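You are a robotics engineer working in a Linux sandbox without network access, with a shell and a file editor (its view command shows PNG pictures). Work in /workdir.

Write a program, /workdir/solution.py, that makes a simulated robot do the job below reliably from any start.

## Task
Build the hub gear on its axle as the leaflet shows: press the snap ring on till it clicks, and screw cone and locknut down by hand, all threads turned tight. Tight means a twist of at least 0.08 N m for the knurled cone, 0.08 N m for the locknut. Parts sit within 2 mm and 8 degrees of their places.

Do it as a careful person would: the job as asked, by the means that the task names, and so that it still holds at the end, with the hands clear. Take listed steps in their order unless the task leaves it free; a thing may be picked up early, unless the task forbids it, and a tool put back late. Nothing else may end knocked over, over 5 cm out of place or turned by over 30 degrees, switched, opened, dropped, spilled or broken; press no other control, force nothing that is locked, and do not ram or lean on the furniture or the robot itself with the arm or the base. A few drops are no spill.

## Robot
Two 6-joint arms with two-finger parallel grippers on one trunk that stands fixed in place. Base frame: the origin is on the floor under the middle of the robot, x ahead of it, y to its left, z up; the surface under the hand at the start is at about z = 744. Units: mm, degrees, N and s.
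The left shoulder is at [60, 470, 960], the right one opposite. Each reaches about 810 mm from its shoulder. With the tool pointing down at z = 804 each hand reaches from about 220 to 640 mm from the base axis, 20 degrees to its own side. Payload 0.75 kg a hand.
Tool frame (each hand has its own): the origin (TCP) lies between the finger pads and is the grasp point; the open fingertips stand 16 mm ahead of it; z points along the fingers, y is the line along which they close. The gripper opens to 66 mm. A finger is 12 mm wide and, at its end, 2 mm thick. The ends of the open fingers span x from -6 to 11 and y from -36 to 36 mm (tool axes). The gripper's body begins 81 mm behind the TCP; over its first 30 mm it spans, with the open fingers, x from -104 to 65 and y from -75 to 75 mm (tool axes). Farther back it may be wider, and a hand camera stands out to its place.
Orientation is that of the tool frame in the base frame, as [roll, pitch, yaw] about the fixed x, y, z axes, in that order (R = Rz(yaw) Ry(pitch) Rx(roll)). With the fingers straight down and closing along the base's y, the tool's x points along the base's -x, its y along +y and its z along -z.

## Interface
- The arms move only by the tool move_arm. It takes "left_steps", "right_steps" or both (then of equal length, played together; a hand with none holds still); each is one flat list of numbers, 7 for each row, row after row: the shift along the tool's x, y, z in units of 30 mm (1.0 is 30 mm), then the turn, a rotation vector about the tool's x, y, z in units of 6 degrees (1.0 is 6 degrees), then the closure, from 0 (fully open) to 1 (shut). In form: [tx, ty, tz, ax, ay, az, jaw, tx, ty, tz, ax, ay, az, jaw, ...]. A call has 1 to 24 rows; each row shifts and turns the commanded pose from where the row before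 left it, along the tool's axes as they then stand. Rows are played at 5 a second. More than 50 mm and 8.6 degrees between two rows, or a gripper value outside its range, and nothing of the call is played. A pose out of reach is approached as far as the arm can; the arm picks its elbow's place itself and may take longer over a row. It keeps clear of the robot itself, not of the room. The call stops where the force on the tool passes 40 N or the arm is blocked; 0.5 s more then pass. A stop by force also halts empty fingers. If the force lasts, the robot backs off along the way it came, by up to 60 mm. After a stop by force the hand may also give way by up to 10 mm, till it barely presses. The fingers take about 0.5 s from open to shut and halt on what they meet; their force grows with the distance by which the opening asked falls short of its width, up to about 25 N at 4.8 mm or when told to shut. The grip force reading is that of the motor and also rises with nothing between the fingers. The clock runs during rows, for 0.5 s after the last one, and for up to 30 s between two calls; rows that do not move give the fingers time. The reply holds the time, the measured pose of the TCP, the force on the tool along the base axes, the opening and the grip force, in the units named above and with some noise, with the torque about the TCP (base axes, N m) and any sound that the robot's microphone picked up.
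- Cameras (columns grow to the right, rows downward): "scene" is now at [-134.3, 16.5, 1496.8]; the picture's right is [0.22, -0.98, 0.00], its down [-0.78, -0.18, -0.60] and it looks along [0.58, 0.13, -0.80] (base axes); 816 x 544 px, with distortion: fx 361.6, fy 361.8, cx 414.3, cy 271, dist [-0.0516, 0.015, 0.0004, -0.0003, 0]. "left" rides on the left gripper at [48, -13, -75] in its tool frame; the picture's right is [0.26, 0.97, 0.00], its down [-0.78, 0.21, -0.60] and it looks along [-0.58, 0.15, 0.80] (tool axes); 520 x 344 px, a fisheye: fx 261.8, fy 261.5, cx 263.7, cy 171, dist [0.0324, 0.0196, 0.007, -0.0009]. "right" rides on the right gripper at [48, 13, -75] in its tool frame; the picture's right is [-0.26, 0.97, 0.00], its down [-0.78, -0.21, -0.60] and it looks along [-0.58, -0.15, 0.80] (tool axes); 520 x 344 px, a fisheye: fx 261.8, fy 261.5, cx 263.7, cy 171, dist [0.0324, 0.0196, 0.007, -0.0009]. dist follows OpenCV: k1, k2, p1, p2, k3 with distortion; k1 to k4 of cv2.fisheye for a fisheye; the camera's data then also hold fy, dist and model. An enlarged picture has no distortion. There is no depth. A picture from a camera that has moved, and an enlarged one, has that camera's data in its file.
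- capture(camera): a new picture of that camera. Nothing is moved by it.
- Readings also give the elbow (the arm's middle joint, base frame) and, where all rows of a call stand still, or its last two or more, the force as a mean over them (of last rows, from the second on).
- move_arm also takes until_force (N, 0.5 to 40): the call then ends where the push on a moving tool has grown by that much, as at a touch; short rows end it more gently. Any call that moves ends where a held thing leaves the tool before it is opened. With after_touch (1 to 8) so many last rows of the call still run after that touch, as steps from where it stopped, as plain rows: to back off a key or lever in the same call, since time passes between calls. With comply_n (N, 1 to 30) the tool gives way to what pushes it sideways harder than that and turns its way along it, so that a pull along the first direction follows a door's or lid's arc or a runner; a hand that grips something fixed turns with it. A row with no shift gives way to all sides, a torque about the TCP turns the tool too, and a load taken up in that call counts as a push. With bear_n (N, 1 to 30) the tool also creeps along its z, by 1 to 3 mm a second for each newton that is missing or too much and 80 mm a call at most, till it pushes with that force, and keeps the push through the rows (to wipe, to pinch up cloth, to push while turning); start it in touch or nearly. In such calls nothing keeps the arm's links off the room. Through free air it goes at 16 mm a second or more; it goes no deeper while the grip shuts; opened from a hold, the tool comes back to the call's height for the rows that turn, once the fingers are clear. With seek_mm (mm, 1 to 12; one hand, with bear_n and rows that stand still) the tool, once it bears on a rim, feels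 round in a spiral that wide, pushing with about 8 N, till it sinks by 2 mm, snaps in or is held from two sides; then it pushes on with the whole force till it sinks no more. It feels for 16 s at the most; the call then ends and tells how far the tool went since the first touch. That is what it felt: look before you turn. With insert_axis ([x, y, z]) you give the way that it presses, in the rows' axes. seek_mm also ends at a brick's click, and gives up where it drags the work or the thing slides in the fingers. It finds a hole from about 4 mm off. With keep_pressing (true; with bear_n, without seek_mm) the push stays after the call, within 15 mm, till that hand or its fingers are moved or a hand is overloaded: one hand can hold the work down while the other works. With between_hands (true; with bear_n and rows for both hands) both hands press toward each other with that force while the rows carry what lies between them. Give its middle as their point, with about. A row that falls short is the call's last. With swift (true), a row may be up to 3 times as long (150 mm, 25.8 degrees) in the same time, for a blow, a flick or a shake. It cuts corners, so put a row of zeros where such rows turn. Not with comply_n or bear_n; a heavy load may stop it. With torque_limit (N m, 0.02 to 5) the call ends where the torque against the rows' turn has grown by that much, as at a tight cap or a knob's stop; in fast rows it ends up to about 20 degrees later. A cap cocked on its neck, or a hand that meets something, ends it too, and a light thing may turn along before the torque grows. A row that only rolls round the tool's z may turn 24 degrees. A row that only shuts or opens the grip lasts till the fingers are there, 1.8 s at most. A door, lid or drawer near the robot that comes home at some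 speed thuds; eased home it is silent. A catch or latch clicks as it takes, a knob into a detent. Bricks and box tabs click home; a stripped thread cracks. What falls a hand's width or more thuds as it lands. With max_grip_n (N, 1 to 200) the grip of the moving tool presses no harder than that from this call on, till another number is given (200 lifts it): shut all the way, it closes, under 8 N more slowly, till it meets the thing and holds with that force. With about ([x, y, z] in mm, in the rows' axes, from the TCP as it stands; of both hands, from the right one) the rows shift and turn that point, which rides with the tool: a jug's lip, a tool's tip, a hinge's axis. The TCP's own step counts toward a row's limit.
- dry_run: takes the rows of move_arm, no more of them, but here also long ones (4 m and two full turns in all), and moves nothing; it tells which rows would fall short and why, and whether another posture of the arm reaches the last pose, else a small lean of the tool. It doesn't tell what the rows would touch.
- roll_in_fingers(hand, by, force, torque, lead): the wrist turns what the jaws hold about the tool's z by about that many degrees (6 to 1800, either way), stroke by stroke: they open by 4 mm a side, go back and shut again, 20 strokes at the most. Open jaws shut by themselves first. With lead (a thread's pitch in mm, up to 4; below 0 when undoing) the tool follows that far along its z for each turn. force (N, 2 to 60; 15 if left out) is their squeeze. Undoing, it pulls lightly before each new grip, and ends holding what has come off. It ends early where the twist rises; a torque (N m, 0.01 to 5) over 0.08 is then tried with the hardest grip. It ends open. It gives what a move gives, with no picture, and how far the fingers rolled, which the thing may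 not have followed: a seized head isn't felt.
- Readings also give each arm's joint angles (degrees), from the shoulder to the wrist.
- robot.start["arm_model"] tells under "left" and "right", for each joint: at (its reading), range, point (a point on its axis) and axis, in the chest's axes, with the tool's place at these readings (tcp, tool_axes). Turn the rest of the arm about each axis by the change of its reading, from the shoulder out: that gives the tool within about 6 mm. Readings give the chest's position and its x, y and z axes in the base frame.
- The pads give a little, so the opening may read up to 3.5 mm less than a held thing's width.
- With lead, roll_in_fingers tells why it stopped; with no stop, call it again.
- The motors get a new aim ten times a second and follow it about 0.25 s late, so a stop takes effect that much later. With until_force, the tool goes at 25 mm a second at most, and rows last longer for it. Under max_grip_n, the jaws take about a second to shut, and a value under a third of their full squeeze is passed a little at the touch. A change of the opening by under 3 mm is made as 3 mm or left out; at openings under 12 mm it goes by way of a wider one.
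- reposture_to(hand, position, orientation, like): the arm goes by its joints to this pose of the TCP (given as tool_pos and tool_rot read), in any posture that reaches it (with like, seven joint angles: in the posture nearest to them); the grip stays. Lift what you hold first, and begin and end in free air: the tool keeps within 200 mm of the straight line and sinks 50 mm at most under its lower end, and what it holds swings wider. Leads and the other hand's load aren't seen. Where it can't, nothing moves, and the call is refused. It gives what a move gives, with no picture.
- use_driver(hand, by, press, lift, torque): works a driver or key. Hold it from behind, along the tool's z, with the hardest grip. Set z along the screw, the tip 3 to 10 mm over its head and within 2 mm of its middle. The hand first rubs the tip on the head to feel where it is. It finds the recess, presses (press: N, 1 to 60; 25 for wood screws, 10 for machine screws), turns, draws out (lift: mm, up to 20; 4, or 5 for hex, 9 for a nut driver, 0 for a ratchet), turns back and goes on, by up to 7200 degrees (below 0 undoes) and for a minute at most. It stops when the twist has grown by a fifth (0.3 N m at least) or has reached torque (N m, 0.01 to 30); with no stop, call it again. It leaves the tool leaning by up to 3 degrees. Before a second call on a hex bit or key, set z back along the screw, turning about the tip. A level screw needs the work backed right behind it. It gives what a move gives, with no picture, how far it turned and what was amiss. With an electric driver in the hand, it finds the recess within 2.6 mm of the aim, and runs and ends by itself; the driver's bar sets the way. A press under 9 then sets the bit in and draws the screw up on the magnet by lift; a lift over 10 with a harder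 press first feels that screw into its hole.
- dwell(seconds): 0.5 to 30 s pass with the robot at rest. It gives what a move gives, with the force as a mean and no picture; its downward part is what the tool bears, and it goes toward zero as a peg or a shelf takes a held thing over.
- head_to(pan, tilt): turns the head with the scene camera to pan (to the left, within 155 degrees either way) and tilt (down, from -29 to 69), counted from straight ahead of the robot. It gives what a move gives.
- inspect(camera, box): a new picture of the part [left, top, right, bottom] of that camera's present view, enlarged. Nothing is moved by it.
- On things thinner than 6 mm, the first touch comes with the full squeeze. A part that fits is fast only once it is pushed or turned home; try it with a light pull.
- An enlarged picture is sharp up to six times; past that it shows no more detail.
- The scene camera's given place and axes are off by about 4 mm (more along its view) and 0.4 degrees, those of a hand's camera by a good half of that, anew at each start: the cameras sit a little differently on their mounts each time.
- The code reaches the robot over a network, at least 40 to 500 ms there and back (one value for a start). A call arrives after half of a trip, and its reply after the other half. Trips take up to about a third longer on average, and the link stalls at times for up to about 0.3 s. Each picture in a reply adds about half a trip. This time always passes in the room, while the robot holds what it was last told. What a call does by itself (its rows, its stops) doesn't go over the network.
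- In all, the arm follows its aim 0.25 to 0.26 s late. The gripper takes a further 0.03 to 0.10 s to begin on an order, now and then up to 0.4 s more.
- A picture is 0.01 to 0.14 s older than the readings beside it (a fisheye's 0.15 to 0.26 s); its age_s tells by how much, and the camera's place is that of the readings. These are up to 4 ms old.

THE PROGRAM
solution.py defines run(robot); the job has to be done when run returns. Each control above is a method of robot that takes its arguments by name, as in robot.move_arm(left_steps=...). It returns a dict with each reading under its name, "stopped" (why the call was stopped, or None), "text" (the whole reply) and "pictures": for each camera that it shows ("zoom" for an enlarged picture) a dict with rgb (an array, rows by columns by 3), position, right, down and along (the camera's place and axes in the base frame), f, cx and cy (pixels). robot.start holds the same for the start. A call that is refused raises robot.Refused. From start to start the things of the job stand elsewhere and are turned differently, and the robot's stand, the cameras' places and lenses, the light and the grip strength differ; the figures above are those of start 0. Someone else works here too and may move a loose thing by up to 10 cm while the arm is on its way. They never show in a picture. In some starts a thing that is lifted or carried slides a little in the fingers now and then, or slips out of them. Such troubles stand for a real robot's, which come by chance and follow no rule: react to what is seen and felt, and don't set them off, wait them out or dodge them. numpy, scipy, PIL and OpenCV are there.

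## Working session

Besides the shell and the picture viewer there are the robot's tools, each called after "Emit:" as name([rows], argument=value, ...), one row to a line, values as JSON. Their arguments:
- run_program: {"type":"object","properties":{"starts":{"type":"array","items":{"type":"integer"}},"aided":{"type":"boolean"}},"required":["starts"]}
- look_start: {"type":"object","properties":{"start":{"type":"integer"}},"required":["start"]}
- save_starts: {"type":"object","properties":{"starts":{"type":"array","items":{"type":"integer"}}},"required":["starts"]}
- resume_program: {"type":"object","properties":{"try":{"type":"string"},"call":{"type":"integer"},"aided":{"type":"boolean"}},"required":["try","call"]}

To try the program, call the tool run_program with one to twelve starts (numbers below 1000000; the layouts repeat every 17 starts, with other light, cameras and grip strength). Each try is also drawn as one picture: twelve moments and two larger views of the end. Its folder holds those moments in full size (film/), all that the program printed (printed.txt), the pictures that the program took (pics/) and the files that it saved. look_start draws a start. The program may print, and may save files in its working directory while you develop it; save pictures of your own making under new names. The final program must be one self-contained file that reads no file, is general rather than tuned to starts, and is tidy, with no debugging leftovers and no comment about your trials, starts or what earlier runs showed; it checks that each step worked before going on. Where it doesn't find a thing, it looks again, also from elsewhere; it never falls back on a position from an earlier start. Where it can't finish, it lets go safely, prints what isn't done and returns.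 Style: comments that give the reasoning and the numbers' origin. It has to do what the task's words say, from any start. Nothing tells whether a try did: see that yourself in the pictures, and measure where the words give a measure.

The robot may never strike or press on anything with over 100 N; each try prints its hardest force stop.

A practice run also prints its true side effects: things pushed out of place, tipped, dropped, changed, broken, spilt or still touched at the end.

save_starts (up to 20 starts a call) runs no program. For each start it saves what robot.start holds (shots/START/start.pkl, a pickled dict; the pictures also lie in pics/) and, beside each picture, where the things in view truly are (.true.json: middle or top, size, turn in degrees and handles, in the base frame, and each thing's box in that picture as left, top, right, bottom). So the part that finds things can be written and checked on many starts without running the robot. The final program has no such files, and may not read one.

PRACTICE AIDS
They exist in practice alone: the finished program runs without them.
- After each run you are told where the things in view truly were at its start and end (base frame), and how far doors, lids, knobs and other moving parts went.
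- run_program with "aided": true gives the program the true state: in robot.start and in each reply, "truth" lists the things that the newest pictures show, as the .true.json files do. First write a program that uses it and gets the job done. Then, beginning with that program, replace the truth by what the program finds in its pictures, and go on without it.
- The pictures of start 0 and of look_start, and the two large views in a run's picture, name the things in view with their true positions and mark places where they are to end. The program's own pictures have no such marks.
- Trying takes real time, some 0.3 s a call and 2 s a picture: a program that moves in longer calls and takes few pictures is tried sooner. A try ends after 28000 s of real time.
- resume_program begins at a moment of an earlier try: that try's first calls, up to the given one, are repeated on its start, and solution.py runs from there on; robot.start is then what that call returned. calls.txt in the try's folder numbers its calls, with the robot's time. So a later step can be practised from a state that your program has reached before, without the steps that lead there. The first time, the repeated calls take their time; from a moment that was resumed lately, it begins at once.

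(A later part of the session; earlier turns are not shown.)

```bash
cd /workdir; wc -l src/*.py; cat src/10_math.py src/20_vision.py
```

```text
    87 src/10_math.py
   320 src/20_vision.py
   216 src/30_shapes.py
   286 src/40_arm.py
   100 src/50_calibration.py
   148 src/55_finding.py
   142 src/60_bench.py
   148 src/70_survey.py
    92 src/75_planning.py
   213 src/80_handling.py
   116 src/85_fastening.py
   105 src/90_job.py
  1973 total
import math
from itertools import permutations

import cv2
import numpy as np
from scipy.optimize import least_squares
from scipy.spatial import ConvexHull
from scipy.spatial.transform import Rotation

# ---------------------------------------------------------------------------------------------
# Frames. Lengths are in mm, angles in degrees; a pose is a 4 x 4 matrix.
# ---------------------------------------------------------------------------------------------

DEG = math.pi / 180
UP = np.array([0.0, 0.0, 1.0])


def rot(vector):
    return cv2.Rodrigues(np.asarray(vector, float) * DEG)[0]


def rotvec(matrix):
    return Rotation.from_matrix(matrix).as_rotvec() / DEG


def rot_y(angle):
    return rot([0, angle, 0])


def rot_z(angle):
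    return rot([0, 0, angle])


def pose(position=(0, 0, 0), rotation=None):
    T = np.eye(4)
    T[:3, 3] = position
    if rotation is not None:
        T[:3, :3] = rotation
    return T


def inverse(T):
    return pose(-T[:3, :3].T @ T[:3, 3], T[:3, :3].T)


def apply(T, points):
    return np.asarray(points, float) @ T[:3, :3].T + T[:3, 3]


def shifted(T, shift):
    return pose(T[:3, 3] + shift, T[:3, :3])


def turned(T, vector, about):
    """T turned by a rotation vector (base axes) about a point."""
    R = rot(vector)
    return pose(about + R @ (T[:3, 3] - about), R @ T[:3, :3])


def unit(v):
    return v / (np.linalg.norm(v, axis=-1, keepdims=True) + 1e-12)


def norm(v):
    return float(np.linalg.norm(v))


def wrap(angle, period=360.0):
    return (angle + period / 2) % period - period / 2


def heading(v):
    return math.atan2(v[1], v[0]) / DEG


def polar(radius, angle, z=0.0):
    return np.array([radius * math.cos(angle * DEG), radius * math.sin(angle * DEG), z])


def lean_of(T):
    return math.acos(np.clip(T[2, 2], -1, 1)) / DEG


def yaw_of(T):
    return math.atan2(T[1, 0] - T[0, 1], T[0, 0] + T[1, 1]) / DEG


# ---------------------------------------------------------------------------------------------
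# Seeing. Each thing is a wire model; its pose is found by laying the wires on the picture's
# edges. This needs no colour thresholds, so the light and the cameras' colour casts matter little.
# ---------------------------------------------------------------------------------------------

CHANCE = 0.25  # how well a wrong pose's edges match at best, on average


class Shape:
    """Edges to look for, and the solids that can hide them, in the thing's own frame."""

    def __init__(self):
        self.points, self.tangents = np.zeros((0, 3)), np.zeros((0, 3))
        self.tags = np.zeros(0, int)
        self.barrels, self.wires, self.tubes, self.blocks = [], [], [], []

    def _edge(self, points, tangents, tag):
        self.points = np.vstack([self.points, points])
        self.tangents = np.vstack([self.tangents, unit(tangents)])
        self.tags = np.append(self.tags, np.full(len(points), tag))
        return self

    def circle(self, radius, z, at=(0, 0), tag=0, span=(0, 360), step=1.0):
        count = max(6, int(np.clip(2 * math.pi * radius / step, 28, 120) * (span[1] - span[0]) / 360))
        a = (span[0] + (np.arange(count) + 0.5) / count * (span[1] - span[0])) * DEG
        c, s = np.cos(a), np.sin(a)
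        return self._edge(np.stack([at[0] + radius * c, at[1] + radius * s, 0 * a + z], 1),
                          np.stack([-s, c, 0 * a], 1), tag)

    def line(self, a, b, tag=0, step=1.0):
        a, b = np.asarray(a, float), np.asarray(b, float)
        count = max(1, int(round(norm(b - a) / step)))
        t = (np.arange(count)[:, None] + 0.5) / count
        return self._edge(a + t * (b - a), np.tile(b - a, (count, 1)), tag)

    def outline(self, corners, z, tag=0, step=1.0):
        for a, b in zip(corners, np.roll(corners, -1, 0)):
            self.line([a[0], a[1], z], [b[0], b[1], z], tag, step)
        return self

    def barrel(self, radius, z0, z1, at=(0, 0), tag=0):
        """A cylinder's two side contours, which depend on where it is seen from."""
        self.barrels.append((radius, z0, z1, np.asarray(at, float), tag))
        return self

    def wire(self, radius, thickness, z):
        """A ring of round wire, whose two contours likewise depend on the view."""
        self.wires.append((radius, thickness, z))
        return self

    def tube(self, inner, outer, z0, z1, at=(0, 0)):
        self.tubes.append((inner, outer, z0, z1, np.asarray(at, float)))
        return self

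    def block(self, corners):
        """A convex solid, kept as its faces' planes."""
        self.blocks.append(ConvexHull(np.asarray(corners, float)).equations)
        return self

    def prism(self, corners, z0, z1):
        return self.block([[x, y, z] for x, y in corners for z in (z0, z1)])

    def add(self, other, T):
        """Take in another shape that stands upright at T, but for its tagged edges."""
        plain, z = other.tags == 0, T[2, 3]
        self._edge(apply(T, other.points[plain]), other.tangents[plain] @ T[:3, :3].T, 0)
        self.barrels += [(r, z0 + z, z1 + z, apply(T, [*at, 0])[:2], 0) for r, z0, z1, at, tag in other.barrels if not tag]
        self.tubes += [(r0, r1, z0 + z, z1 + z, apply(T, [*at, 0])[:2]) for r0, r1, z0, z1, at in other.tubes]
        self.blocks += [planes @ inverse(T) for planes in other.blocks]
        return self

    def edges(self, eye):
        points, tangents, tags = [self.points], [self.tangents], [self.tags]
        for radius, z0, z1, at, tag in self.barrels:
            way = eye[:2] - at
            if norm(way) > 1.2 * radius:
                count = int(np.clip((z1 - z0) / 0.8, 3, 30))
                z = z0 + (np.arange(count) + 0.5) / count * (z1 - z0)
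                for side in (-1, 1):
                    foot = polar(radius, heading(way) + side * math.acos(radius / norm(way)) / DEG)
                    points.append(foot + [at[0], at[1], 0] + z[:, None] * UP)
                    tangents.append(np.tile(UP, (count, 1)))
                    tags.append(np.full(count, tag))
        for radius, thickness, z in self.wires:
            core = np.array([polar(radius, a, z) for a in range(0, 360, 3)])
            along = unit(np.cross(UP, core))
            for side in (-0.5, 0.5):
                points.append(core + side * thickness * unit(np.cross(along, eye - core)))
                tangents.append(along)
                tags.append(np.zeros(len(core), int))
        return np.vstack(points), np.vstack(tangents), np.concatenate(tags)

    def hides(self, points, eye, grow):
        """Which points lie behind one of the solids, these being grown by so many mm."""
        way = eye - points
        hidden = np.zeros(len(points), bool)
        rise = np.where(np.abs(way[:, 2]) < 1e-6, 1e-6, way[:, 2])
        for inner, outer, z0, z1, at in self.tubes:
            ta, tb = (z0 - grow - points[:, 2]) / rise, (z1 + grow - points[:, 2]) / rise
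            t0, t1 = np.maximum(np.minimum(ta, tb), 0), np.minimum(np.maximum(ta, tb), 1)
            p, w = points[:, :2] - at, way[:, :2]
            nearest = np.minimum(np.maximum(-(p * w).sum(1) / ((w * w).sum(1) + 1e-9), t0), t1)
            r0, r1, least = (np.linalg.norm(p + t[:, None] * w, axis=1) for t in (t0, t1, nearest))
            hidden |= (t0 < t1) & (least < outer + grow) & (np.maximum(r0, r1) > inner - grow - (inner == 0))
        for planes in self.blocks:
            out, rate = points @ planes[:, :3].T + planes[:, 3] - grow, way @ planes[:, :3].T
            t = -out / np.where(np.abs(rate) < 1e-9, 1e-9, rate)
            hidden |= np.where(rate < 0, t, 0).max(1).clip(0) < np.where(rate >= 0, t, 1).min(1).clip(None, 1)
        return hidden


class View:
    """An enlarged picture (it has no distortion) with the pose that its camera is taken to have."""

    def __init__(self, picture, camera=None):
        self.camera = camera_pose(picture) if camera is None else camera
        self.f, self.centre = picture["f"], np.array([picture["cx"], picture["cy"]])
        self.rgb = np.asarray(picture["rgb"], np.float32)
        self.size = np.array(self.rgb.shape[1::-1])
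        # The square root evens out the contrast of dark and of bright parts.
        self.image = cv2.GaussianBlur(16 * np.sqrt(self.rgb + 8), (0, 0), 0.8)
        self._fields = {}

    def project(self, points):
        p = (np.asarray(points, float) - self.camera[:3, 3]) @ self.camera[:3, :3]
        return self.f * p[..., :2] / np.maximum(p[..., 2:], 1.0) + self.centre

    def ray(self, pixel):
        return self.camera[:3, :3] @ np.append((np.asarray(pixel) - self.centre) / self.f, 1)

    def on_level(self, pixel, z):
        way = self.ray(pixel)
        return self.camera[:3, 3] + way * (z - self.camera[2, 3]) / way[2]

    def scale(self, point):
        """Pixels per mm at a point."""
        return self.f / max(1.0, (point - self.camera[:3, 3]) @ self.camera[:3, 2])

    def inside(self, pixels, margin=3):
        return ((pixels > margin) & (pixels < self.size - 1 - margin)).all(-1)

    def sample(self, pixels, image=None):
        pixels = np.asarray(pixels, np.float32)
        flat = pixels.reshape(len(pixels), -1, 2)
        got = cv2.remap(self.image if image is None else image, flat[..., 0], flat[..., 1],
                        cv2.INTER_LINEAR, borderMode=cv2.BORDER_REPLICATE)
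        return got.reshape(pixels.shape[:-1] + (-1,))

    def field(self, shrink):
        if shrink not in self._fields:
            small = cv2.resize(self.image, None, fx=1 / shrink, fy=1 / shrink, interpolation=cv2.INTER_AREA)
            self._fields[shrink] = edge_field(small)
        return self._fields[shrink]

    def visible(self, shape, T, others=(), tags=None):
        """The shape's edge points (base frame) that nothing hides, with their tangents."""
        eye = apply(inverse(T), self.camera[:3, 3])
        points, tangents, tag = shape.edges(eye)
        keep = ~shape.hides(points, eye, -0.08)
        if tags is not None:
            keep &= np.isin(tag, tags)
        points, tangents, tag = apply(T, points[keep]), tangents[keep] @ T[:3, :3].T, tag[keep]
        keep = (points - self.camera[:3, 3]) @ self.camera[:3, 2] > 10
        for other, place, grow in others:
            back = inverse(place)
            keep &= ~other.hides(apply(back, points), apply(back, self.camera[:3, 3]), grow)
        return points[keep], tangents[keep], tag[keep]

    def normals(self, points, tangents):
        pixels = self.project(points)
        along = unit(self.project(points + 0.1 * tangents) - pixels)
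        return pixels, np.stack([-along[:, 1], along[:, 0]], 1)


def camera_pose(picture):
    u, _, vt = np.linalg.svd(np.stack([picture[k] for k in ("right", "down", "along")], 1))
    return pose(picture["position"], u @ vt)


def edge_field(image, floor=2.5):
    """Each pixel's edge direction as a doubled angle, so that dark-to-light and light-to-dark
    count alike. Its length saturates, so a faint true edge counts about as much as a glaring one."""
    gx, gy = (cv2.Sobel(image, cv2.CV_32F, *d, scale=1 / 8) for d in ((1, 0), (0, 1)))
    xx, yy, xy = (gx * gx).mean(2), (gy * gy).mean(2), (gx * gy).mean(2)
    return np.dstack([xx - yy, 2 * xy]) / (xx + yy + floor ** 2)[..., None]


def doubled(normals):
    return np.stack([normals[:, 0] ** 2 - normals[:, 1] ** 2, 2 * normals[:, 0] * normals[:, 1]], 1)


def slide_scores(field, pixels, normals, reach):
    """How well the edges fit for every shift of up to so many pixels."""
    low = np.floor(pixels.min(0)).astype(int)
    cell = np.round(pixels - low).astype(int)
    pattern = np.zeros((cell[:, 1].max() + 1, cell[:, 0].max() + 1, 2), np.float32)
    np.add.at(pattern, (cell[:, 1], cell[:, 0]), doubled(normals) / len(pixels))
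    move = np.float32([[1, 0, reach - low[0]], [0, 1, reach - low[1]]])
    window = cv2.warpAffine(field, move, (pattern.shape[1] + 2 * reach, pattern.shape[0] + 2 * reach),
                            flags=cv2.INTER_NEAREST)
    return cv2.matchTemplate(window, pattern, cv2.TM_CCORR)


def slide(view, shape, guesses, reach_mm, others=(), tags=None, shrink=2):
    """The best of the guessed poses, each shifted across the line of sight to where it fits best.
    The edges' evidence is summed, or a pose would win merely by hiding those that do not fit."""
    best = (-np.inf, guesses[0])
    for T in guesses:
        points, tangents, _ = view.visible(shape, T, others, tags)
        if len(points) < 8:
            continue
        middle = points.mean(0)
        scale = view.scale(middle)
        reach = int(reach_mm * scale / shrink) + 1
        pixels, normals = view.normals(points, tangents)
        keep = view.inside(pixels, -reach * shrink)
        if keep.sum() < 8:
            continue
        scores = slide_scores(view.field(shrink), (pixels[keep] + 0.5) / shrink - 0.5, normals[keep], reach)
        row, column = np.unravel_index(scores.argmax(), scores.shape)
        total = (scores[row, column] - CHANCE) * keep.sum()
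        if total > best[0]:
            best = (total, shifted(T, view.camera[:3, :2] @ [column - reach, row - reach] * shrink / scale))
    return best[1]


def matches(view, shape, T, others=()):
    """For each edge point in view, how well an edge of the picture runs along it, from -1 to 1."""
    pixels, normals = view.normals(*view.visible(shape, T, others)[:2])
    keep = view.inside(pixels)
    if keep.sum() < 8:
        return np.zeros(1)
    shrink = 1 if view.scale(T[:3, 3]) < 5 else 2
    found = view.sample((pixels[keep] + 0.5) / shrink - 0.5, view.field(shrink))
    return (found * doubled(normals[keep])).sum(1)


def agreement(view, shape, T, others=()):
    """About 0.8 for a right pose."""
    return float(matches(view, shape, T, others).mean())


def evidence(view, shape, T, others=()):
    return float((matches(view, shape, T, others) - CHANCE).sum())


def nearest_edges(view, pixels, normals, reach):
    """Along each normal: the offset of the likeliest edge, and that edge's strength."""
    steps = np.arange(-math.ceil(reach) - 2, math.ceil(reach) + 2.1, 0.5)
    along = np.stack([normals[:, 1], -normals[:, 0]], 1)
    line = pixels[:, None] + steps[None, :, None] * normals[:, None]
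    profile = sum(view.sample(line + k * along[:, None]) for k in (-1.5, 0, 1.5)) / 3
    slope = np.sqrt(((profile[:, 2:] - profile[:, :-2]) ** 2).mean(2))
    steps, mid = steps[2:-2], slope[:, 1:-1]
    peak = (mid >= slope[:, :-2]) & (mid > slope[:, 2:])
    merit = peak * mid / (mid + 6) * np.exp(-0.5 * (steps / (0.7 * reach)) ** 2)
    k, rows = merit.argmax(1), np.arange(len(pixels))
    a, b, c = slope[rows, k], slope[rows, k + 1], slope[rows, k + 2]
    offset = steps[k] + 0.25 * np.clip((a - c) / np.minimum(a - 2 * b + c, -1e-6), -1, 1)
    return offset, b * peak[rows, k]


class Fit:
    """A fitted pose, with the share of the edges that were found and the pose's covariance
    (shift of the thing's origin in mm, then turn about it in degrees; base axes)."""

    def __init__(self, T, share=0.0, count=0, info=None, prior=None):
        self.T, self.share, self.count = T, share, count
        self.info = np.zeros((6, 6)) if info is None else info
        self.cov = np.eye(6) * 1e4 if prior is None else np.linalg.inv(self.info + prior)


def spread(shift, lean, yaw, height=None):
    """The information matrix of a guess with these standard deviations."""
    return np.diag(1 / np.array([shift, shift, shift if height is None else height, lean, lean, yaw]) ** 2)


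def pose_step(T, start):
    return np.append(T[:3, 3] - start[:3, 3], rotvec(T[:3, :3] @ start[:3, :3].T))


def stepped(T, step):
    return pose(T[:3, 3] + step[:3], rot(step[3:]) @ T[:3, :3])


def refine(sights, shape, T, prior, expected=None, tags=None, reaches=(8, 5, 3, 3, 2, 2)):
    """Robust least squares of a shape's pose on the edges in one or more (view, hiders) pairs.
    The prior is the information matrix of the expected pose."""
    expected = T if expected is None else expected
    fit = Fit(T)
    for reach in reaches:
        rows, offsets, strengths = [], [], []
        for view, others in sights:
            points, tangents, _ = view.visible(shape, T, others, tags)
            pixels, normals = view.normals(points, tangents)
            keep = view.inside(pixels)
            if keep.any():
                points, pixels, normals = points[keep], pixels[keep], normals[keep]
                offset, strength = nearest_edges(view, pixels, normals, reach)
                rate = np.stack([((view.project(points + 0.01 * e) - pixels) * normals).sum(1) / 0.01
                                 for e in np.eye(3)], 1)
                rows.append(np.hstack([rate, np.cross(points - T[:3, 3], rate) * DEG]))
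                offsets.append(offset)
                strengths.append(strength)
        if sum(map(len, rows)) < 8:
            return Fit(T)
        J, offset, strength = np.vstack(rows), np.concatenate(offsets), np.concatenate(strengths)
        # Neighbouring points share their errors (bevels, glints), so one counts as 1.5 px.
        trust = strength ** 2 / (strength ** 2 + 2.5 ** 2) / 1.5 ** 2
        step = np.zeros(6)
        for _ in range(4):
            weight = trust * np.clip(1 - ((offset - J @ step) / (0.9 * reach)) ** 2, 0, 1) ** 2
            info = J.T @ (J * weight[:, None])
            step = np.linalg.solve(info + prior, J.T @ (weight * offset) - prior @ pose_step(T, expected))
        T = stepped(T, step)
        found = (np.abs(offset - J @ step) < 1.0) & (strength > 1.5)
        fit = Fit(T, float(found.mean()), int(found.sum()), info, prior)
    return fit
```

```bash
cd /workdir; cat src/30_shapes.py src/40_arm.py
```

```text
# ---------------------------------------------------------------------------------------------
# The kit. Sizes were measured in calibrated close-ups. A part's frame has its origin in the
# middle of its underside and z along its axis.
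# ---------------------------------------------------------------------------------------------

AXLE_TOP, AXLE_RADIUS, SUN_TOP = 116.0, 4.75, 54.4
PIN_CIRCLE = 16.9
PAWL = np.array([(7.47, -3.32), (7.47, -0.62), (-4.4, 3.22), (-7.38, 1.98), (-7.38, -2.06), (-5.44, -3.32)])
POCKET = np.array([(7.8, 13.77), (7.8, 17.0), (-4.5, 21.0), (-7.81, 19.58), (-7.81, 15.21), (-5.64, 13.77)])
POCKET_RADIUS = 17.45        # where the pawl's outline has equal play on all sides of the pocket
PLATE, SHAFT, END = 1, 2, 3  # tags: the base plate, the shaft with the sun, the axle's threaded end


def rectangle(a, b):
    return np.array([[a, b], [-a, b], [-a, -b], [a, -b]], float)


def teeth(count, root, tip, root_width, tip_width, phase=0.0):
    corners = ((root, -root_width), (tip, -tip_width), (tip, tip_width), (root, root_width))
    return np.array([polar(r, phase + k * 360 / count + w / 2 / r / DEG)[:2]
                     for k in range(count) for r, w in corners])


def axle_shape():
    s = Shape().outline(rectangle(31.75, 31.75), 3.8, PLATE, 2).prism(rectangle(31.75, 31.75), 0, 3.8)
    s.outline(rectangle(13.9, 17.8), 24, PLATE, 2).prism(rectangle(13.9, 17.8), 0, 24)
    for corner in rectangle(25, 25):
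        s.circle(3.96, 4.86, corner, PLATE)
    s.circle(13.05, 25.5, tag=PLATE).tube(0, 13.05, 24, 25.5)
    s.barrel(9.35, 27, 43, tag=SHAFT).tube(0, 9.35, 24, 44).tube(0, 8.5, 44, SUN_TOP)
    s.barrel(4.69, 57, 94, tag=SHAFT).tube(0, 4.69, 44, AXLE_TOP - 0.9)
    return s.circle(4.07, AXLE_TOP, tag=END, step=0.6).barrel(4.73, 97, 114, tag=END)


def cage_shape():
    s = Shape().circle(15.35, 5).circle(9.63, 5).circle(15.35, 1.46).circle(9.63, 1.46).tube(9.63, 15.35, 1.46, 5)
    for k in range(10):
        s.circle(2.27, 5, polar(12.5, 36 * k)[:2], tag=1)
    return s


def carrier_shape():
    s = Shape().circle(29, 9.7).circle(9.74, 10).circle(29, 0.5).barrel(29, 1, 9).tube(9.74, 29, 0.5, 10)
    for k in range(3):
        s.circle(3.13, 10, polar(PIN_CIRCLE, 90 + 120 * k)[:2], step=0.5)
    return s


def pin_shape():
    return Shape().circle(2.1, 20).circle(3, 19).circle(3, 1).barrel(3, 1, 19).tube(0, 3, 1, 19).tube(0, 2.1, 0, 20)


def planet_shape():
    s = Shape().circle(3.79, 10, step=0.5).circle(3.17, 9.37).tube(3.17, 8.4, 0, 9.37).tube(3.79, 7.3, 0, 10)
    return s.outline(teeth(21, 7.38, 8.46, 1.66, 1.3), 10, tag=1, step=0.6).barrel(9.0, 1, 9, tag=1)


def gear_ring_shape():
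    s = Shape().circle(29, 17).circle(29, 0.5).barrel(29, 1, 16).circle(24, 22).circle(24, 17)
    s.circle(11.3, 22).circle(11.3, 17).circle(5.92, 17).tube(5.92, 29, 0.5, 17).tube(11.3, 24, 10, 22)
    return s.outline(POCKET, 22, step=0.5).outline(-POCKET, 22, step=0.5)


def pawl_shape():
    s = Shape().outline(PAWL, 13, step=0.5).outline(PAWL, 0.9, step=0.8).prism(PAWL, 0.9, 13)
    for x, y in PAWL:
        s.line([x, y, 1], [x, y, 12.5])
    return s


def clutch_shape():
    s = Shape().circle(4.94, 12, step=0.6).circle(11, 0.86).barrel(11, 1, 8).tube(4.94, 11, 0.86, 8).tube(4.94, 7.5, 0, 12)
    for a in range(0, 360, 90):
        R = rot_z(a)
        s.circle(11, 12, span=(a - 15, a + 15), step=0.6).circle(7.5, 12, span=(a + 26, a + 64), step=0.6)
        s.circle(11, 8.05, span=(a + 18, a + 72), step=0.6)
        s.prism([(R @ [x, y, 0])[:2] for x in (6, 10.5) for y in (-3.17, 3.17)], 1, 12)
        for y in (-3.17, 3.17):
            s.line(R @ [7, y, 12], R @ [10.5, y, 12], step=0.5).line(R @ [10.53, y, 12], R @ [10.53, y, 8.2], step=0.7)
    return s


def ball_ring_shape():
    s = Shape().circle(29, 15.8).circle(29, 0.5).barrel(29, 1, 15).circle(21, 18).circle(16.5, 18)
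    return s.circle(16.1, 15).circle(9.55, 15).tube(9.55, 29, 0.5, 15).tube(16.5, 21, 10, 18)


def driver_shape():
    s = Shape().circle(4.92, 22, step=0.6).circle(21, 12).circle(21, 8).barrel(17.2, 12.5, 20.5)
    s.tube(4.9, 21, 8, 12).tube(4.9, 15, 0, 22).tube(4.9, 17.2, 12, 21)
    for a in (90, 210, 330):
        R = rot_z(a)
        s.circle(16.3, 22, span=(a + 13, a + 107)).circle(17.2, 21.1, span=(a + 13, a + 107))
        s.circle(17.2, 12, span=(a + 13, a + 107)).line(R @ [15.05, -3.25, 22], R @ [15.05, 3.25, 22], step=0.4)
        for y in (-3.25, 3.25):
            s.line(R @ [15.05, y, 22], R @ [15.95, y, 22], step=0.3).line(R @ [16.92, y, 21], R @ [16.92, y, 12.5], step=0.8)
    return s


def dust_ring_shape():
    return Shape().circle(27, 3).circle(17.34, 3).circle(27, 0).tube(17.34, 27, 0, 3)


def sprocket_shape():
    s = Shape().tube(17.31, 22.36, 0, 3)
    for k in range(13):
        R, between = rot_z(180 + k * 360 / 13), rot_z(180 + (k + 0.5) * 360 / 13)
        s.line(R @ [28.8, -1.8, 3], R @ [28.8, 1.8, 3], step=0.8).line(between @ [22.36, -0.8, 3], between @ [22.36, 0.8, 3])
        s.prism([(R @ [x, side * y, 0])[:2] for x, y in ((22, 2.9), (28.8, 1.8)) for side in (-1, 1)], 0, 3)
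        for side in (-1, 1):
            s.line(R @ [28.8, side * 1.8, 3], R @ [24.44, side * 2.5, 3], step=0.8)
    for a in (90, 210, 330):
        R = rot_z(a)
        s.circle(17.31, 3, span=(a + 10, a + 110)).line(R @ [15.24, -2.73, 3], R @ [15.24, 2.73, 3], step=0.3)
        for y in (-2.73, 2.73):
            s.line(R @ [15.24, y, 3], R @ [17, y, 3], step=0.3)
    return s


def snap_ring_shape():
    return Shape().wire(19.05, 2.55, 1.25).tube(18.2, 19.9, 0.4, 2.1)


def cone_shape():
    s = Shape().circle(11.8, 9).circle(5.36, 9, step=0.6).circle(4.95, 8.56)
    return s.circle(12.1, 1.4).barrel(12.15, 2, 8).tube(4.95, 11.8, 1.4, 8.56).tube(5.36, 11.8, 1.4, 9)


def nut_shape():
    corners = np.array([polar(9.82, 60 * k)[:2] for k in range(6)])
    s = Shape().circle(5.73, 8, step=0.6).circle(4.95, 7.25).outline(corners, 0.4).tube(4.95, 8.5, 0.4, 7.25)
    for k, (x, y) in enumerate(corners):
        R = rot_z(60 * k + 30)
        s.line([x, y, 1], [x, y, 7], step=0.7).line(R @ [8.5, -2.3, 8], R @ [8.5, 2.3, 8], step=0.5)
        s.circle(8.82, 8, span=(60 * k - 13, 60 * k + 13), step=0.6)
        s.prism([(R @ [u, v, 0])[:2] for u, v in ((6, 3.4), (6, -3.4), (8.5, 4.9), (8.5, -4.9))], 0.4, 7.3)
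    return s


def all_round(width, count=60, first=0.0):
    """Grips on a part: the hand's bearing in the part's frame, the width, and the point gripped."""
    return [(first + k * 360 / count, width, (0, 0)) for k in range(count)]


class Kind:
    """A kind of part.
    period: its look repeats every so many degrees about its axis (0: it is round).
    turn: it may be built in turned by any multiple of this.
    face: the ring (inner radius, outer radius, height) that shows its tone from above.
    tip: how high over its underside the fingers end when they hold it.
    posts: upright cylinders (x, y, radius, top) that hold it, for keeping clear of it."""

    def __init__(self, name, count, shape, radius, height, period, turn, tone, face, tip, grips, posts=None):
        self.name, self.count, self.shape, self.radius, self.height = name, count, shape, radius, height
        self.period, self.turn, self.tone, self.face, self.tip, self.grips = period, turn, tone, face, tip, grips
        self.posts = np.array(posts or [(0, 0, radius, height)], float)
        bore = min([tube[0] for tube in shape.tubes], default=0)
        self.rims = np.array([polar(r, a, z) for r in (radius, bore) for z in (0, height) for a in range(0, 360, 15)])


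AXLE = axle_shape()
CAGE = Kind("ball cage", 2, cage_shape(), 15.4, 6, 36, 36, "brass", (10, 15, 5), 2.2, all_round(30.7))
CARRIER = Kind("planet carrier", 1, carrier_shape(), 29, 10, 120, 120, "black", (11, 28, 10), 3.5, all_round(58))
PIN = Kind("planet pin", 3, pin_shape(), 3, 20, 0, 6, "steel", (0, 2.6, 20), 13.5, all_round(6))
PLANET = Kind("planet gear", 3, planet_shape(), 9.1, 10, 360 / 21, 6, "steel", (4, 8, 10), 4, all_round(17))
GEAR_RING = Kind("gear ring", 1, gear_ring_shape(), 29, 22, 180, 180, "blue", (12, 28, 19), 9, all_round(58),
                 [(0, 0, 29, 17), (0, 0, 24, 22)])
# A pawl is held by its ends or, only to be laid elsewhere, by its sides.
PAWL_KIND = Kind("pawl", 2, pawl_shape(), 8.2, 13, 360, 360, "black", (0, 4, 8), 8.5,
                 [(0, 6.5, (-3, -0.1)), (90, 14.85, (0, -1.3)), (180, 6.5, (-3, -0.1)), (270, 14.85, (0, -1.3))],
                 [(-4.3, -0.1, 3.7, 13), (0, -0.8, 3.2, 13), (5, -1.7, 3, 13)])
CLUTCH = Kind("bronze clutch", 1, clutch_shape(), 11, 12, 90, 90, "bronze", (5.5, 10.5, 10), 5.5, all_round(22))
BALL_RING = Kind("ball ring", 1, ball_ring_shape(), 29, 18, 0, 6, "steel", (11, 28, 16), 8, all_round(58),
                 [(0, 0, 29, 16), (0, 0, 21, 18)])
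DRIVER = Kind("sprocket driver", 1, driver_shape(), 21, 22, 120, 120, "steel", (6, 17, 21), 15, all_round(34.4),
              [(0, 0, 21, 12), (0, 0, 17.2, 22)])
DUST_RING = Kind("dust ring", 1, dust_ring_shape(), 27, 3, 0, 6, "black", (18, 26.5, 3), 0, all_round(54))
# With 13 teeth, each finger meets a tooth only where the grip lies a quarter of a pitch off one.
SPROCKET = Kind("three-lug sprocket", 1, sprocket_shape(), 28.8, 3, 360, 120, "steel", (17.5, 24, 3), 0,
                all_round(57.4, 26, 90 + 90 / 13))
SNAP_RING = Kind("snap ring", 1, snap_ring_shape(), 20.3, 2.5, 0, 360, "brass", (17.8, 20.2, 2), -0.5, all_round(40.6))
CONE = Kind("knurled cone", 1, cone_shape(), 12.2, 9, 0, 6, "blue", (5.5, 11.8, 9), 4.2, all_round(24.3))
NUT = Kind("locknut", 1, nut_shape(), 9.8, 8, 60, 60, "steel", (5.7, 8.8, 8), 3.5, all_round(17, 6, 30))
KINDS = (CAGE, CARRIER, PIN, PLANET, GEAR_RING, PAWL_KIND, CLUTCH, BALL_RING, DRIVER, DUST_RING, SPROCKET,
         SNAP_RING, CONE, NUT)

# The kit's mat is one piece with the axle stand and the pegs that parts are laid out on. In the
# axle's frame: its extent in x and y, and for each peg the kind it is for, x, y, the radius and
# height of its seat, and the radius and height of its stub.
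MAT = ((-183, 143), (-197, 197))
PEGS = [(CAGE, -98, 168, 13.5, 6, 9.3, 9), (CAGE, -98, 105, 13.5, 6, 9.3, 9), (CARRIER, -23, 118, 14, 4, 9.3, 9),
        (PIN, -160, 170, 8.5, 4, 0, 0), (PIN, -160, 127, 8.5, 4, 0, 0), (PIN, -160, 83.5, 8.5, 4, 0, 0),
        (PLANET, -161, 32, 6.3, 4, 2.7, 9), (PLANET, -161, -18, 6.3, 4, 2.7, 9), (PLANET, -161, -68, 6.3, 4, 2.7, 9),
        (CLUTCH, -98, 41.5, 8, 4, 4.3, 9), (CONE, -98, -22, 9, 4, 4.3, 9), (NUT, -98, -84, 7, 4, 4.3, 9),
        (DRIVER, -26, -112, 8.5, 4, 4.3, 12), (DUST_RING, 59, -165, 21, 8, 16.8, 11),
        (SPROCKET, 105, -70, 21, 10, 14.7, 13), (SNAP_RING, -98, -160, 18, 10, 17.2, 12.5)]

PADS = np.array([2.75, 0.0, 16.0])  # midway between the middles of the 10 mm wide fingertips (tool frame)


def fingers_shape(width):
    """Both fingers at this opening, with the edges that their own camera shows cleanly. They are
    toed in by 5.5 degrees, so they grip with their very ends."""
    s = Shape()
    inner = width / 2 - 0.43 + 0.3 * (66 - width) / 46
    for side in (-1, 1):
        end, middle, root = (np.array([[x, side * (inner + y), z] for x, y in corners]) for z, corners in (
            (16, ((-2.25, 0), (7.75, 0), (7.75, 1), (-2.25, 1))),
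            (-30, ((-18.5, 4.4), (22.9, 4.4), (16.5, 22.4), (-18.5, 19.4))),
            (-50, ((-25, 6.4), (33, 6.4), (27, 28), (-25, 28)))))
        s.block(np.vstack([end, middle])).block(np.vstack([middle, root])).line(end[0], end[1], step=0.5)
        for k in (0, 2):
            s.line(end[k], end[k] + 0.8 * (middle[k] - end[k]), step=0.7)
    return s


# ---------------------------------------------------------------------------------------------
# The arms. Link lengths and joint ranges are those of robot.start["arm_model"]. Joints are
# counted waist, shoulder, elbow, forearm roll, wrist pitch, wrist roll, as for the right arm.
# ---------------------------------------------------------------------------------------------

UPPER_ARM, FOREARM, HAND, CRANK = 305.85, 300.0, 199.8, 11.228
SHOULDERS = {"left": np.array([60.0, 470.0, 960.0]), "right": np.array([60.0, -470.0, 960.0])}
OPENING = 66.0
RUN_UP = 27.0  # a fine approach begins so far over its goal
# By how much each joint trails its aim, whichever way it moves; refined while the arm works.
FRICTION = np.array([0.2, 0.75, 0.4, 0.06, 0.06, 0.2])
STIFFNESS = np.array([50, 290, 250, 11, 42, 11])  # N m/rad, from how far the joints give under a push


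def forward(side, q):
    fore = rot_z(q[0]) @ rot_y(q[1] + q[2])
    wrist = SHOULDERS[side] + rot_z(q[0]) @ rot_y(q[1] + CRANK)[:, 2] * UPPER_ARM + fore[:, 2] * FOREARM
    R = fore @ rot_z(q[3]) @ rot_y(q[4]) @ rot_z(q[5])
    return pose(wrist + HAND * R[:, 2], R)


def joints(side, T):
    """The elbow-up joint angles for one tool pose or many; NaN where it is out of reach."""
    x, y, z = np.moveaxis(T[..., :3, 3] - HAND * T[..., :3, 2] - SHOULDERS[side], -1, 0)
    cosine = (x * x + y * y + z * z - UPPER_ARM ** 2 - FOREARM ** 2) / (2 * UPPER_ARM * FOREARM)
    bend, waist = np.arccos(np.where(np.abs(cosine) > 1, np.nan, cosine)), np.arctan2(y, x)
    upper = np.arctan2(np.hypot(x, y), z) - np.arctan2(FOREARM * np.sin(bend), UPPER_ARM + FOREARM * cosine)
    cw, sw, cp, sp = (f(a)[..., None] for a in (waist, upper + bend) for f in (np.cos, np.sin))
    out, across, up = cw * T[..., 0, :3] + sw * T[..., 1, :3], cw * T[..., 1, :3] - sw * T[..., 0, :3], T[..., 2, :3]
    down, along = cp * out - sp * up, sp * out + cp * up  # the tool's axes as the forearm sees them
    return np.stack([waist, upper - CRANK * DEG, bend + CRANK * DEG, np.arctan2(across[..., 2], down[..., 2]),
                     np.arccos(np.clip(along[..., 2], -1, 1)), np.arctan2(along[..., 1], -along[..., 0])], -1) / DEG


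def room(q):
    """Degrees left to the nearest joint limit. The elbow stays bent, so that it can still correct,
    and the wrist stays off its singular straight pose."""
    low, high = np.array([-170, -100, 22, -165, 15, -168]), np.array([170, 67, 170, 165, 120, 168])
    return np.nan_to_num(np.minimum(q - low, high - q).min(-1), nan=-1.0)


def loads(q):
    """The levers that gravity has on the shoulder, elbow and wrist pitch, each about 1 at most."""
    fore = rot_y(q[1] + q[2])
    hand = (fore @ rot_z(q[3]) @ rot_y(q[4]))
    wrist = hand[1, 1] * hand[0, 2] - hand[0, 1] * hand[1, 2]
    elbow = fore[0, 2] + 0.25 * hand[0, 2]
    return np.array([0, 0.6 * math.sin((q[1] + CRANK) * DEG) + 0.4 * elbow, elbow,
                     fore[1, 2] * hand[0, 2] - fore[0, 2] * hand[1, 2], wrist, 0])


def to_pixels(picture, points):
    """Where points, given in the camera's own axes, fall in its plain picture."""
    x, y, z = np.asarray(points, float).T
    k = picture["dist"]
    if picture.get("model") == "fisheye":
        t = np.arctan2(np.hypot(x, y), z)
        stretch = t * (1 + k[0] * t ** 2 + k[1] * t ** 4 + k[2] * t ** 6 + k[3] * t ** 8) / (np.hypot(x, y) + 1e-9)
    else:
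        r2 = (x * x + y * y) / z ** 2
        stretch = (1 + k[0] * r2 + k[1] * r2 ** 2) / z
    return np.stack([picture["f"] * x * stretch + picture["cx"], picture["f"] * y * stretch + picture["cy"]], 1)


def box_around(picture, camera, points, margin):
    """The box of the plain picture that holds these points with a margin (mm), or None."""
    local = apply(inverse(camera), np.atleast_2d(points))
    if local[:, 2].min() < 15:
        return None
    pixels = to_pixels(picture, np.vstack([local + margin * np.array(d) for d in
                                           ((1, 0, 0), (-1, 0, 0), (0, 1, 0), (0, -1, 0))]))
    size = np.array(picture["rgb"].shape[1::-1])
    low, high = np.clip(pixels.min(0), 0, size), np.clip(pixels.max(0), 0, size)
    return [int(round(v)) for v in (*low, *high)] if (high - low).min() > 10 else None


class Trouble(Exception):
    """A step did not work out."""


class Arm:
    """One arm. Its poses are true ones: the readings, corrected by the calibration. The joints are
    soft, so each aim is set ahead by the sag and the friction that the joint will trail by."""

    def __init__(self, robot, side):
        self.robot, self.side = robot, side
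        self.lens = robot.start["pictures"][side]
        model = robot.start["arm_model"][side]
        start = pose(robot.start[side + "_tool_pos"], np.array(model["tool_axes"]).T)
        self.given_mount = inverse(start) @ camera_pose(self.lens)
        self.errors = np.zeros(15)  # joint offsets (6), flex under gravity (3), camera mount (6)
        self.trail = np.stack([np.zeros(6), FRICTION], 1)
        self.doubt = np.tile(np.diag([0.2, 0.1]) ** 2, (6, 1, 1))
        self.opening, self.heard = OPENING, ""
        self.part = self.held = None  # what it holds, and that thing's pose in the tool frame
        self.rest_pose = pose([300, 0.92 * SHOULDERS[side][1], 1010], rot_y(180))
        self.read(robot.start)
        self.restart()

    def read(self, reply):
        self.reply = reply
        R = Rotation.from_euler("xyz", reply[self.side + "_tool_rot"], degrees=True).as_matrix()
        q = joints(self.side, pose(reply[self.side + "_tool_pos"], R))
        self.q = self.q if np.isnan(q).any() else q
        self.width = reply[self.side + "_gripper_width"]
        self.twist = -float(R[:, 2] @ reply[self.side + "_torque"])  # against rolling clockwise
        self.heard += str(reply.get("heard") or "")

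    def bend(self, q, errors=None):
        errors = self.errors if errors is None else errors
        return errors[:6] + loads(q) * [0, errors[6], errors[7], errors[8], errors[8], 0]

    def mount(self, errors=None):
        errors = self.errors if errors is None else errors
        return self.given_mount @ pose(errors[9:12], rot(errors[12:15]))

    def true_pose(self, q, errors=None):
        return forward(self.side, q + self.bend(q, errors))

    @property
    def tool(self):
        return self.true_pose(self.q)

    @property
    def camera(self):
        return self.tool @ self.mount()

    def fingers(self, grow):
        """The fingers as a hider. Their pads give, so on a part they stand wider than they read."""
        return fingers_shape(self.width + 1.3 * (self.part is not None)), self.tool, grow

    def hiders(self, grow):
        return [self.fingers(grow)] + ([] if self.part is None else [(self.part.kind.shape, self.tool @ self.held, 0.7)])

    def outline(self, width):
        """Points on the hand and on what it holds (tool frame)."""
        points = hand_points(width)
        return points if self.part is None else np.vstack([points, apply(self.held, self.part.kind.rims)])

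    def readings_for(self, T):
        q = joints(self.side, T)
        return q - self.bend(q - self.bend(q))

    def sag(self, q):
        return loads(q) * [0, 1.5, 0.5, 0.0, 0.0, 0] + self.trail[:, 0]

    def learn(self, before):
        """A Kalman step on the sag and the friction of each joint that has just moved freely. The
        robot's own inverse kinematics scatters the joints by 0.05 to 0.2 degrees."""
        miss = self.q - self.want
        for j, scatter in enumerate((0.05, 0.12, 0.2, 0.12, 0.2, 0.15)):
            moved = (self.q[j] - before[j]) * self.way[j]
            if moved > 0.4:
                h = np.array([1.0, -self.way[j]])
                P = self.doubt[j] + np.diag([0.01 + 0.002 * min(moved, 20), 0.003]) ** 2
                gain = P @ h / (h @ P @ h + scatter ** 2)
                self.trail[j] += gain * np.clip(miss[j], -0.6, 0.6)
                self.doubt[j] = P - np.outer(gain, h @ P)

    def rates(self, q, point):
        """By how many mm a point of the tool moves for a degree of each joint."""
        here = apply(self.true_pose(q), point)
        return np.stack([apply(self.true_pose(q + 0.1 * e), point) - here for e in np.eye(6)], 1) / 0.1

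    def bearing_down(self, q, point, force):
        """Where to aim the joints so that, held up at q, a point of the tool pushes straight down.
        Merely aiming lower would also push outward, with more than half of that force."""
        return q - force * self.rates(q, point)[2] / 1000 / DEG ** 2 / STIFFNESS

    def send(self, aims, opening=None, rest=0, **options):
        """Run the motors' aim through these poses, then rest for so many rows."""
        self.opening = self.opening if opening is None else opening
        rows = []
        for aim in aims:
            whole = pose_step(aim, self.aim)
            for left in range(int(max(norm(whole[:3]) / 49, norm(whole[3:]) / 8.4)) + 1, 0, -1):
                # The robot rounds each row to 0.1 mm and 0.01 degrees; so is it here, to keep count.
                step = pose_step(inverse(self.aim) @ aim, np.eye(4)) / left
                shift, turn = step[:3].round(1), step[3:].round(2)
                rows.append([*(shift / 30), *(turn / 6)])
                self.aim = self.aim @ pose(shift, rot(turn))
        rows += [[0.0] * 6] * rest
        closure = float(np.clip(1 - self.opening / OPENING, 0, 1))
        for k in range(0, len(rows), 24):
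            steps = [float(v) for row in rows[k:k + 24] for v in (*row, closure)]
            self.read(self.robot.move_arm(**{self.side + "_steps": steps}, **options))
            if self.reply["stopped"]:
                print('STOPPED', self.reply["stopped"], self.reply["text"][:300])  #dbg
                self.restart()
                raise Trouble(f"the {self.side} arm was stopped: {self.reply['stopped']}")

    def lead(self, q):
        """The aim that brings the joints from where they were last wanted to these readings."""
        # A waist that is to stay gets no lead, or it would creep on.
        moving = np.abs(q - self.want) > [0.06, 0.01, 0.01, 0.01, 0.01, 0.01]
        self.way, self.want = np.where(moving, np.sign(q - self.want), self.way * [0, 1, 1, 1, 1, 1]), q
        return forward(self.side, q - self.sag(q) + self.trail[:, 1] * self.way)

    def restart(self):
        """After a move that the robot led itself, its aim is only roughly known."""
        self.want, self.way = self.q, np.zeros(6)
        self.aim = forward(self.side, self.q - self.sag(self.q))

    def room(self, T):
        return room(joints(self.side, T))

    @property
    def wanted(self):
        return self.true_pose(self.want)

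    def line(self, goal, start=None, step=30.0):
        """Joint readings along a straight line."""
        start = self.wanted if start is None else start
        way = pose_step(goal, start)
        count = int(max(norm(way[:3]) / step, norm(way[3:]) / 6)) + 1
        return [self.readings_for(stepped(start, way * (k + 1) / count)) for k in range(count)]

    def go(self, path, opening=None, rest=1):
        """Move through a list of joint readings, one a row."""
        if np.isnan(path).any():
            raise Trouble("a pose is out of reach")
        before = self.q
        self.send([self.lead(q) for q in path], opening, rest)
        self.learn(before)

    def jump(self, T):
        """Go by the joints to a pose in free air. This also makes the aim exactly known again."""
        self.aim = self.lead(self.readings_for(T))
        rpy = Rotation.from_matrix(self.aim[:3, :3]).as_euler("xyz", degrees=True)
        self.read(self.robot.reposture_to(hand=self.side, position=self.aim[:3, 3].tolist(), orientation=rpy.tolist()))

    def rise(self, height, rest=1):
        self.go(self.line(shifted(self.wanted, height * UP), step=8), rest=rest)

    def shift(self, way):
        self.send([shifted(self.aim, way)])
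        self.want = self.q

    def slants(self, goal):
        """Lines over a goal, nearly upright, each with how poorly the arm follows it. A joint that
        stops sticks in its friction and no longer answers to corrections, so the waist has to keep
        turning, and the elbow about as fast as the shoulder."""
        q = self.readings_for(goal)
        out, across = polar(1, q[0]), polar(1, q[0] + 90)
        per_out, per_up = (q - self.readings_for(shifted(goal, -e)) for e in (out, UP))
        best = np.clip(-(per_up[2] - 0.9 * per_up[1]) / (per_out[2] - 0.9 * per_out[1]), -0.22, 0.22)
        lines = [(UP + share * best * out + side * across, 8 * (1 - share) * abs(best) + 8 * (0.14 - abs(side)))
                 for share in (1, 0.5, 0) for side in (0.14, -0.14, 0.07, -0.07)]
        return [(line, cost + 100 * (self.room(shifted(goal, RUN_UP * line)) < -0.9)) for line, cost in lines]

    def approach(self, goal, point, line, beyond=0.0):
        """Bring a point of the tool down a line to where it is in the goal pose, to about 0.3 mm.
        Each new orientation lands the hand up to a mm off, so the last steps are plain shifts, long
        enough to keep the joints sliding. About 0.7 of a miss carries over to the next step."""
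        target = apply(goal, point)
        for redo in range(3):
            top = shifted(goal, RUN_UP * line)
            if norm(apply(self.wanted, point) - apply(top, point)) > 1:
                self.go(self.line(top, step=10.0), rest=0)
            self.go([self.readings_for(shifted(goal, 18 * line))])
            mended = np.zeros(3)
            trace = []  #dbg
            axes = np.array([polar(1, self.q[0]), polar(1, self.q[0] + 90), UP])  #dbg
            for height, lower in ((18, 12), (12, 6), (6, -beyond)):
                miss = apply(self.tool, point) - target - height * line
                trace.append((axes @ miss).round(1))  #dbg
                if height == 6 and norm(miss[:2]) > 1.2 and redo < 2:
                    break
                step = np.clip(0.75 * miss - 0.1 * mended * [1, 1, 0], -4, 4)
                mended += step
                self.shift((max(lower, 0) - height) * line + min(lower, 0) * UP - step)
            else:
                print('    approach', *trace, (axes @ (apply(self.tool, point) - target + beyond * UP)).round(1), 'elbow', round(self.q[2]), axes @ line)  #dbg
                return
            print('    redo', *trace)  #dbg

    def look(self, points, margin):
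        """An enlarged picture of what lies around these points, or None if they are out of view. The
        place that comes with a picture differs from the arm's readings by up to a mm. The moves go by
        the readings, so the picture must too, and by fresh ones, since the joints creep."""
        self.send([], rest=1)
        box = box_around(self.lens, self.camera, points, margin)
        if box is None:
            return None
        picture = self.robot.inspect(camera=self.side, box=box)["pictures"]["zoom"]
        return View(picture, self.camera)
```

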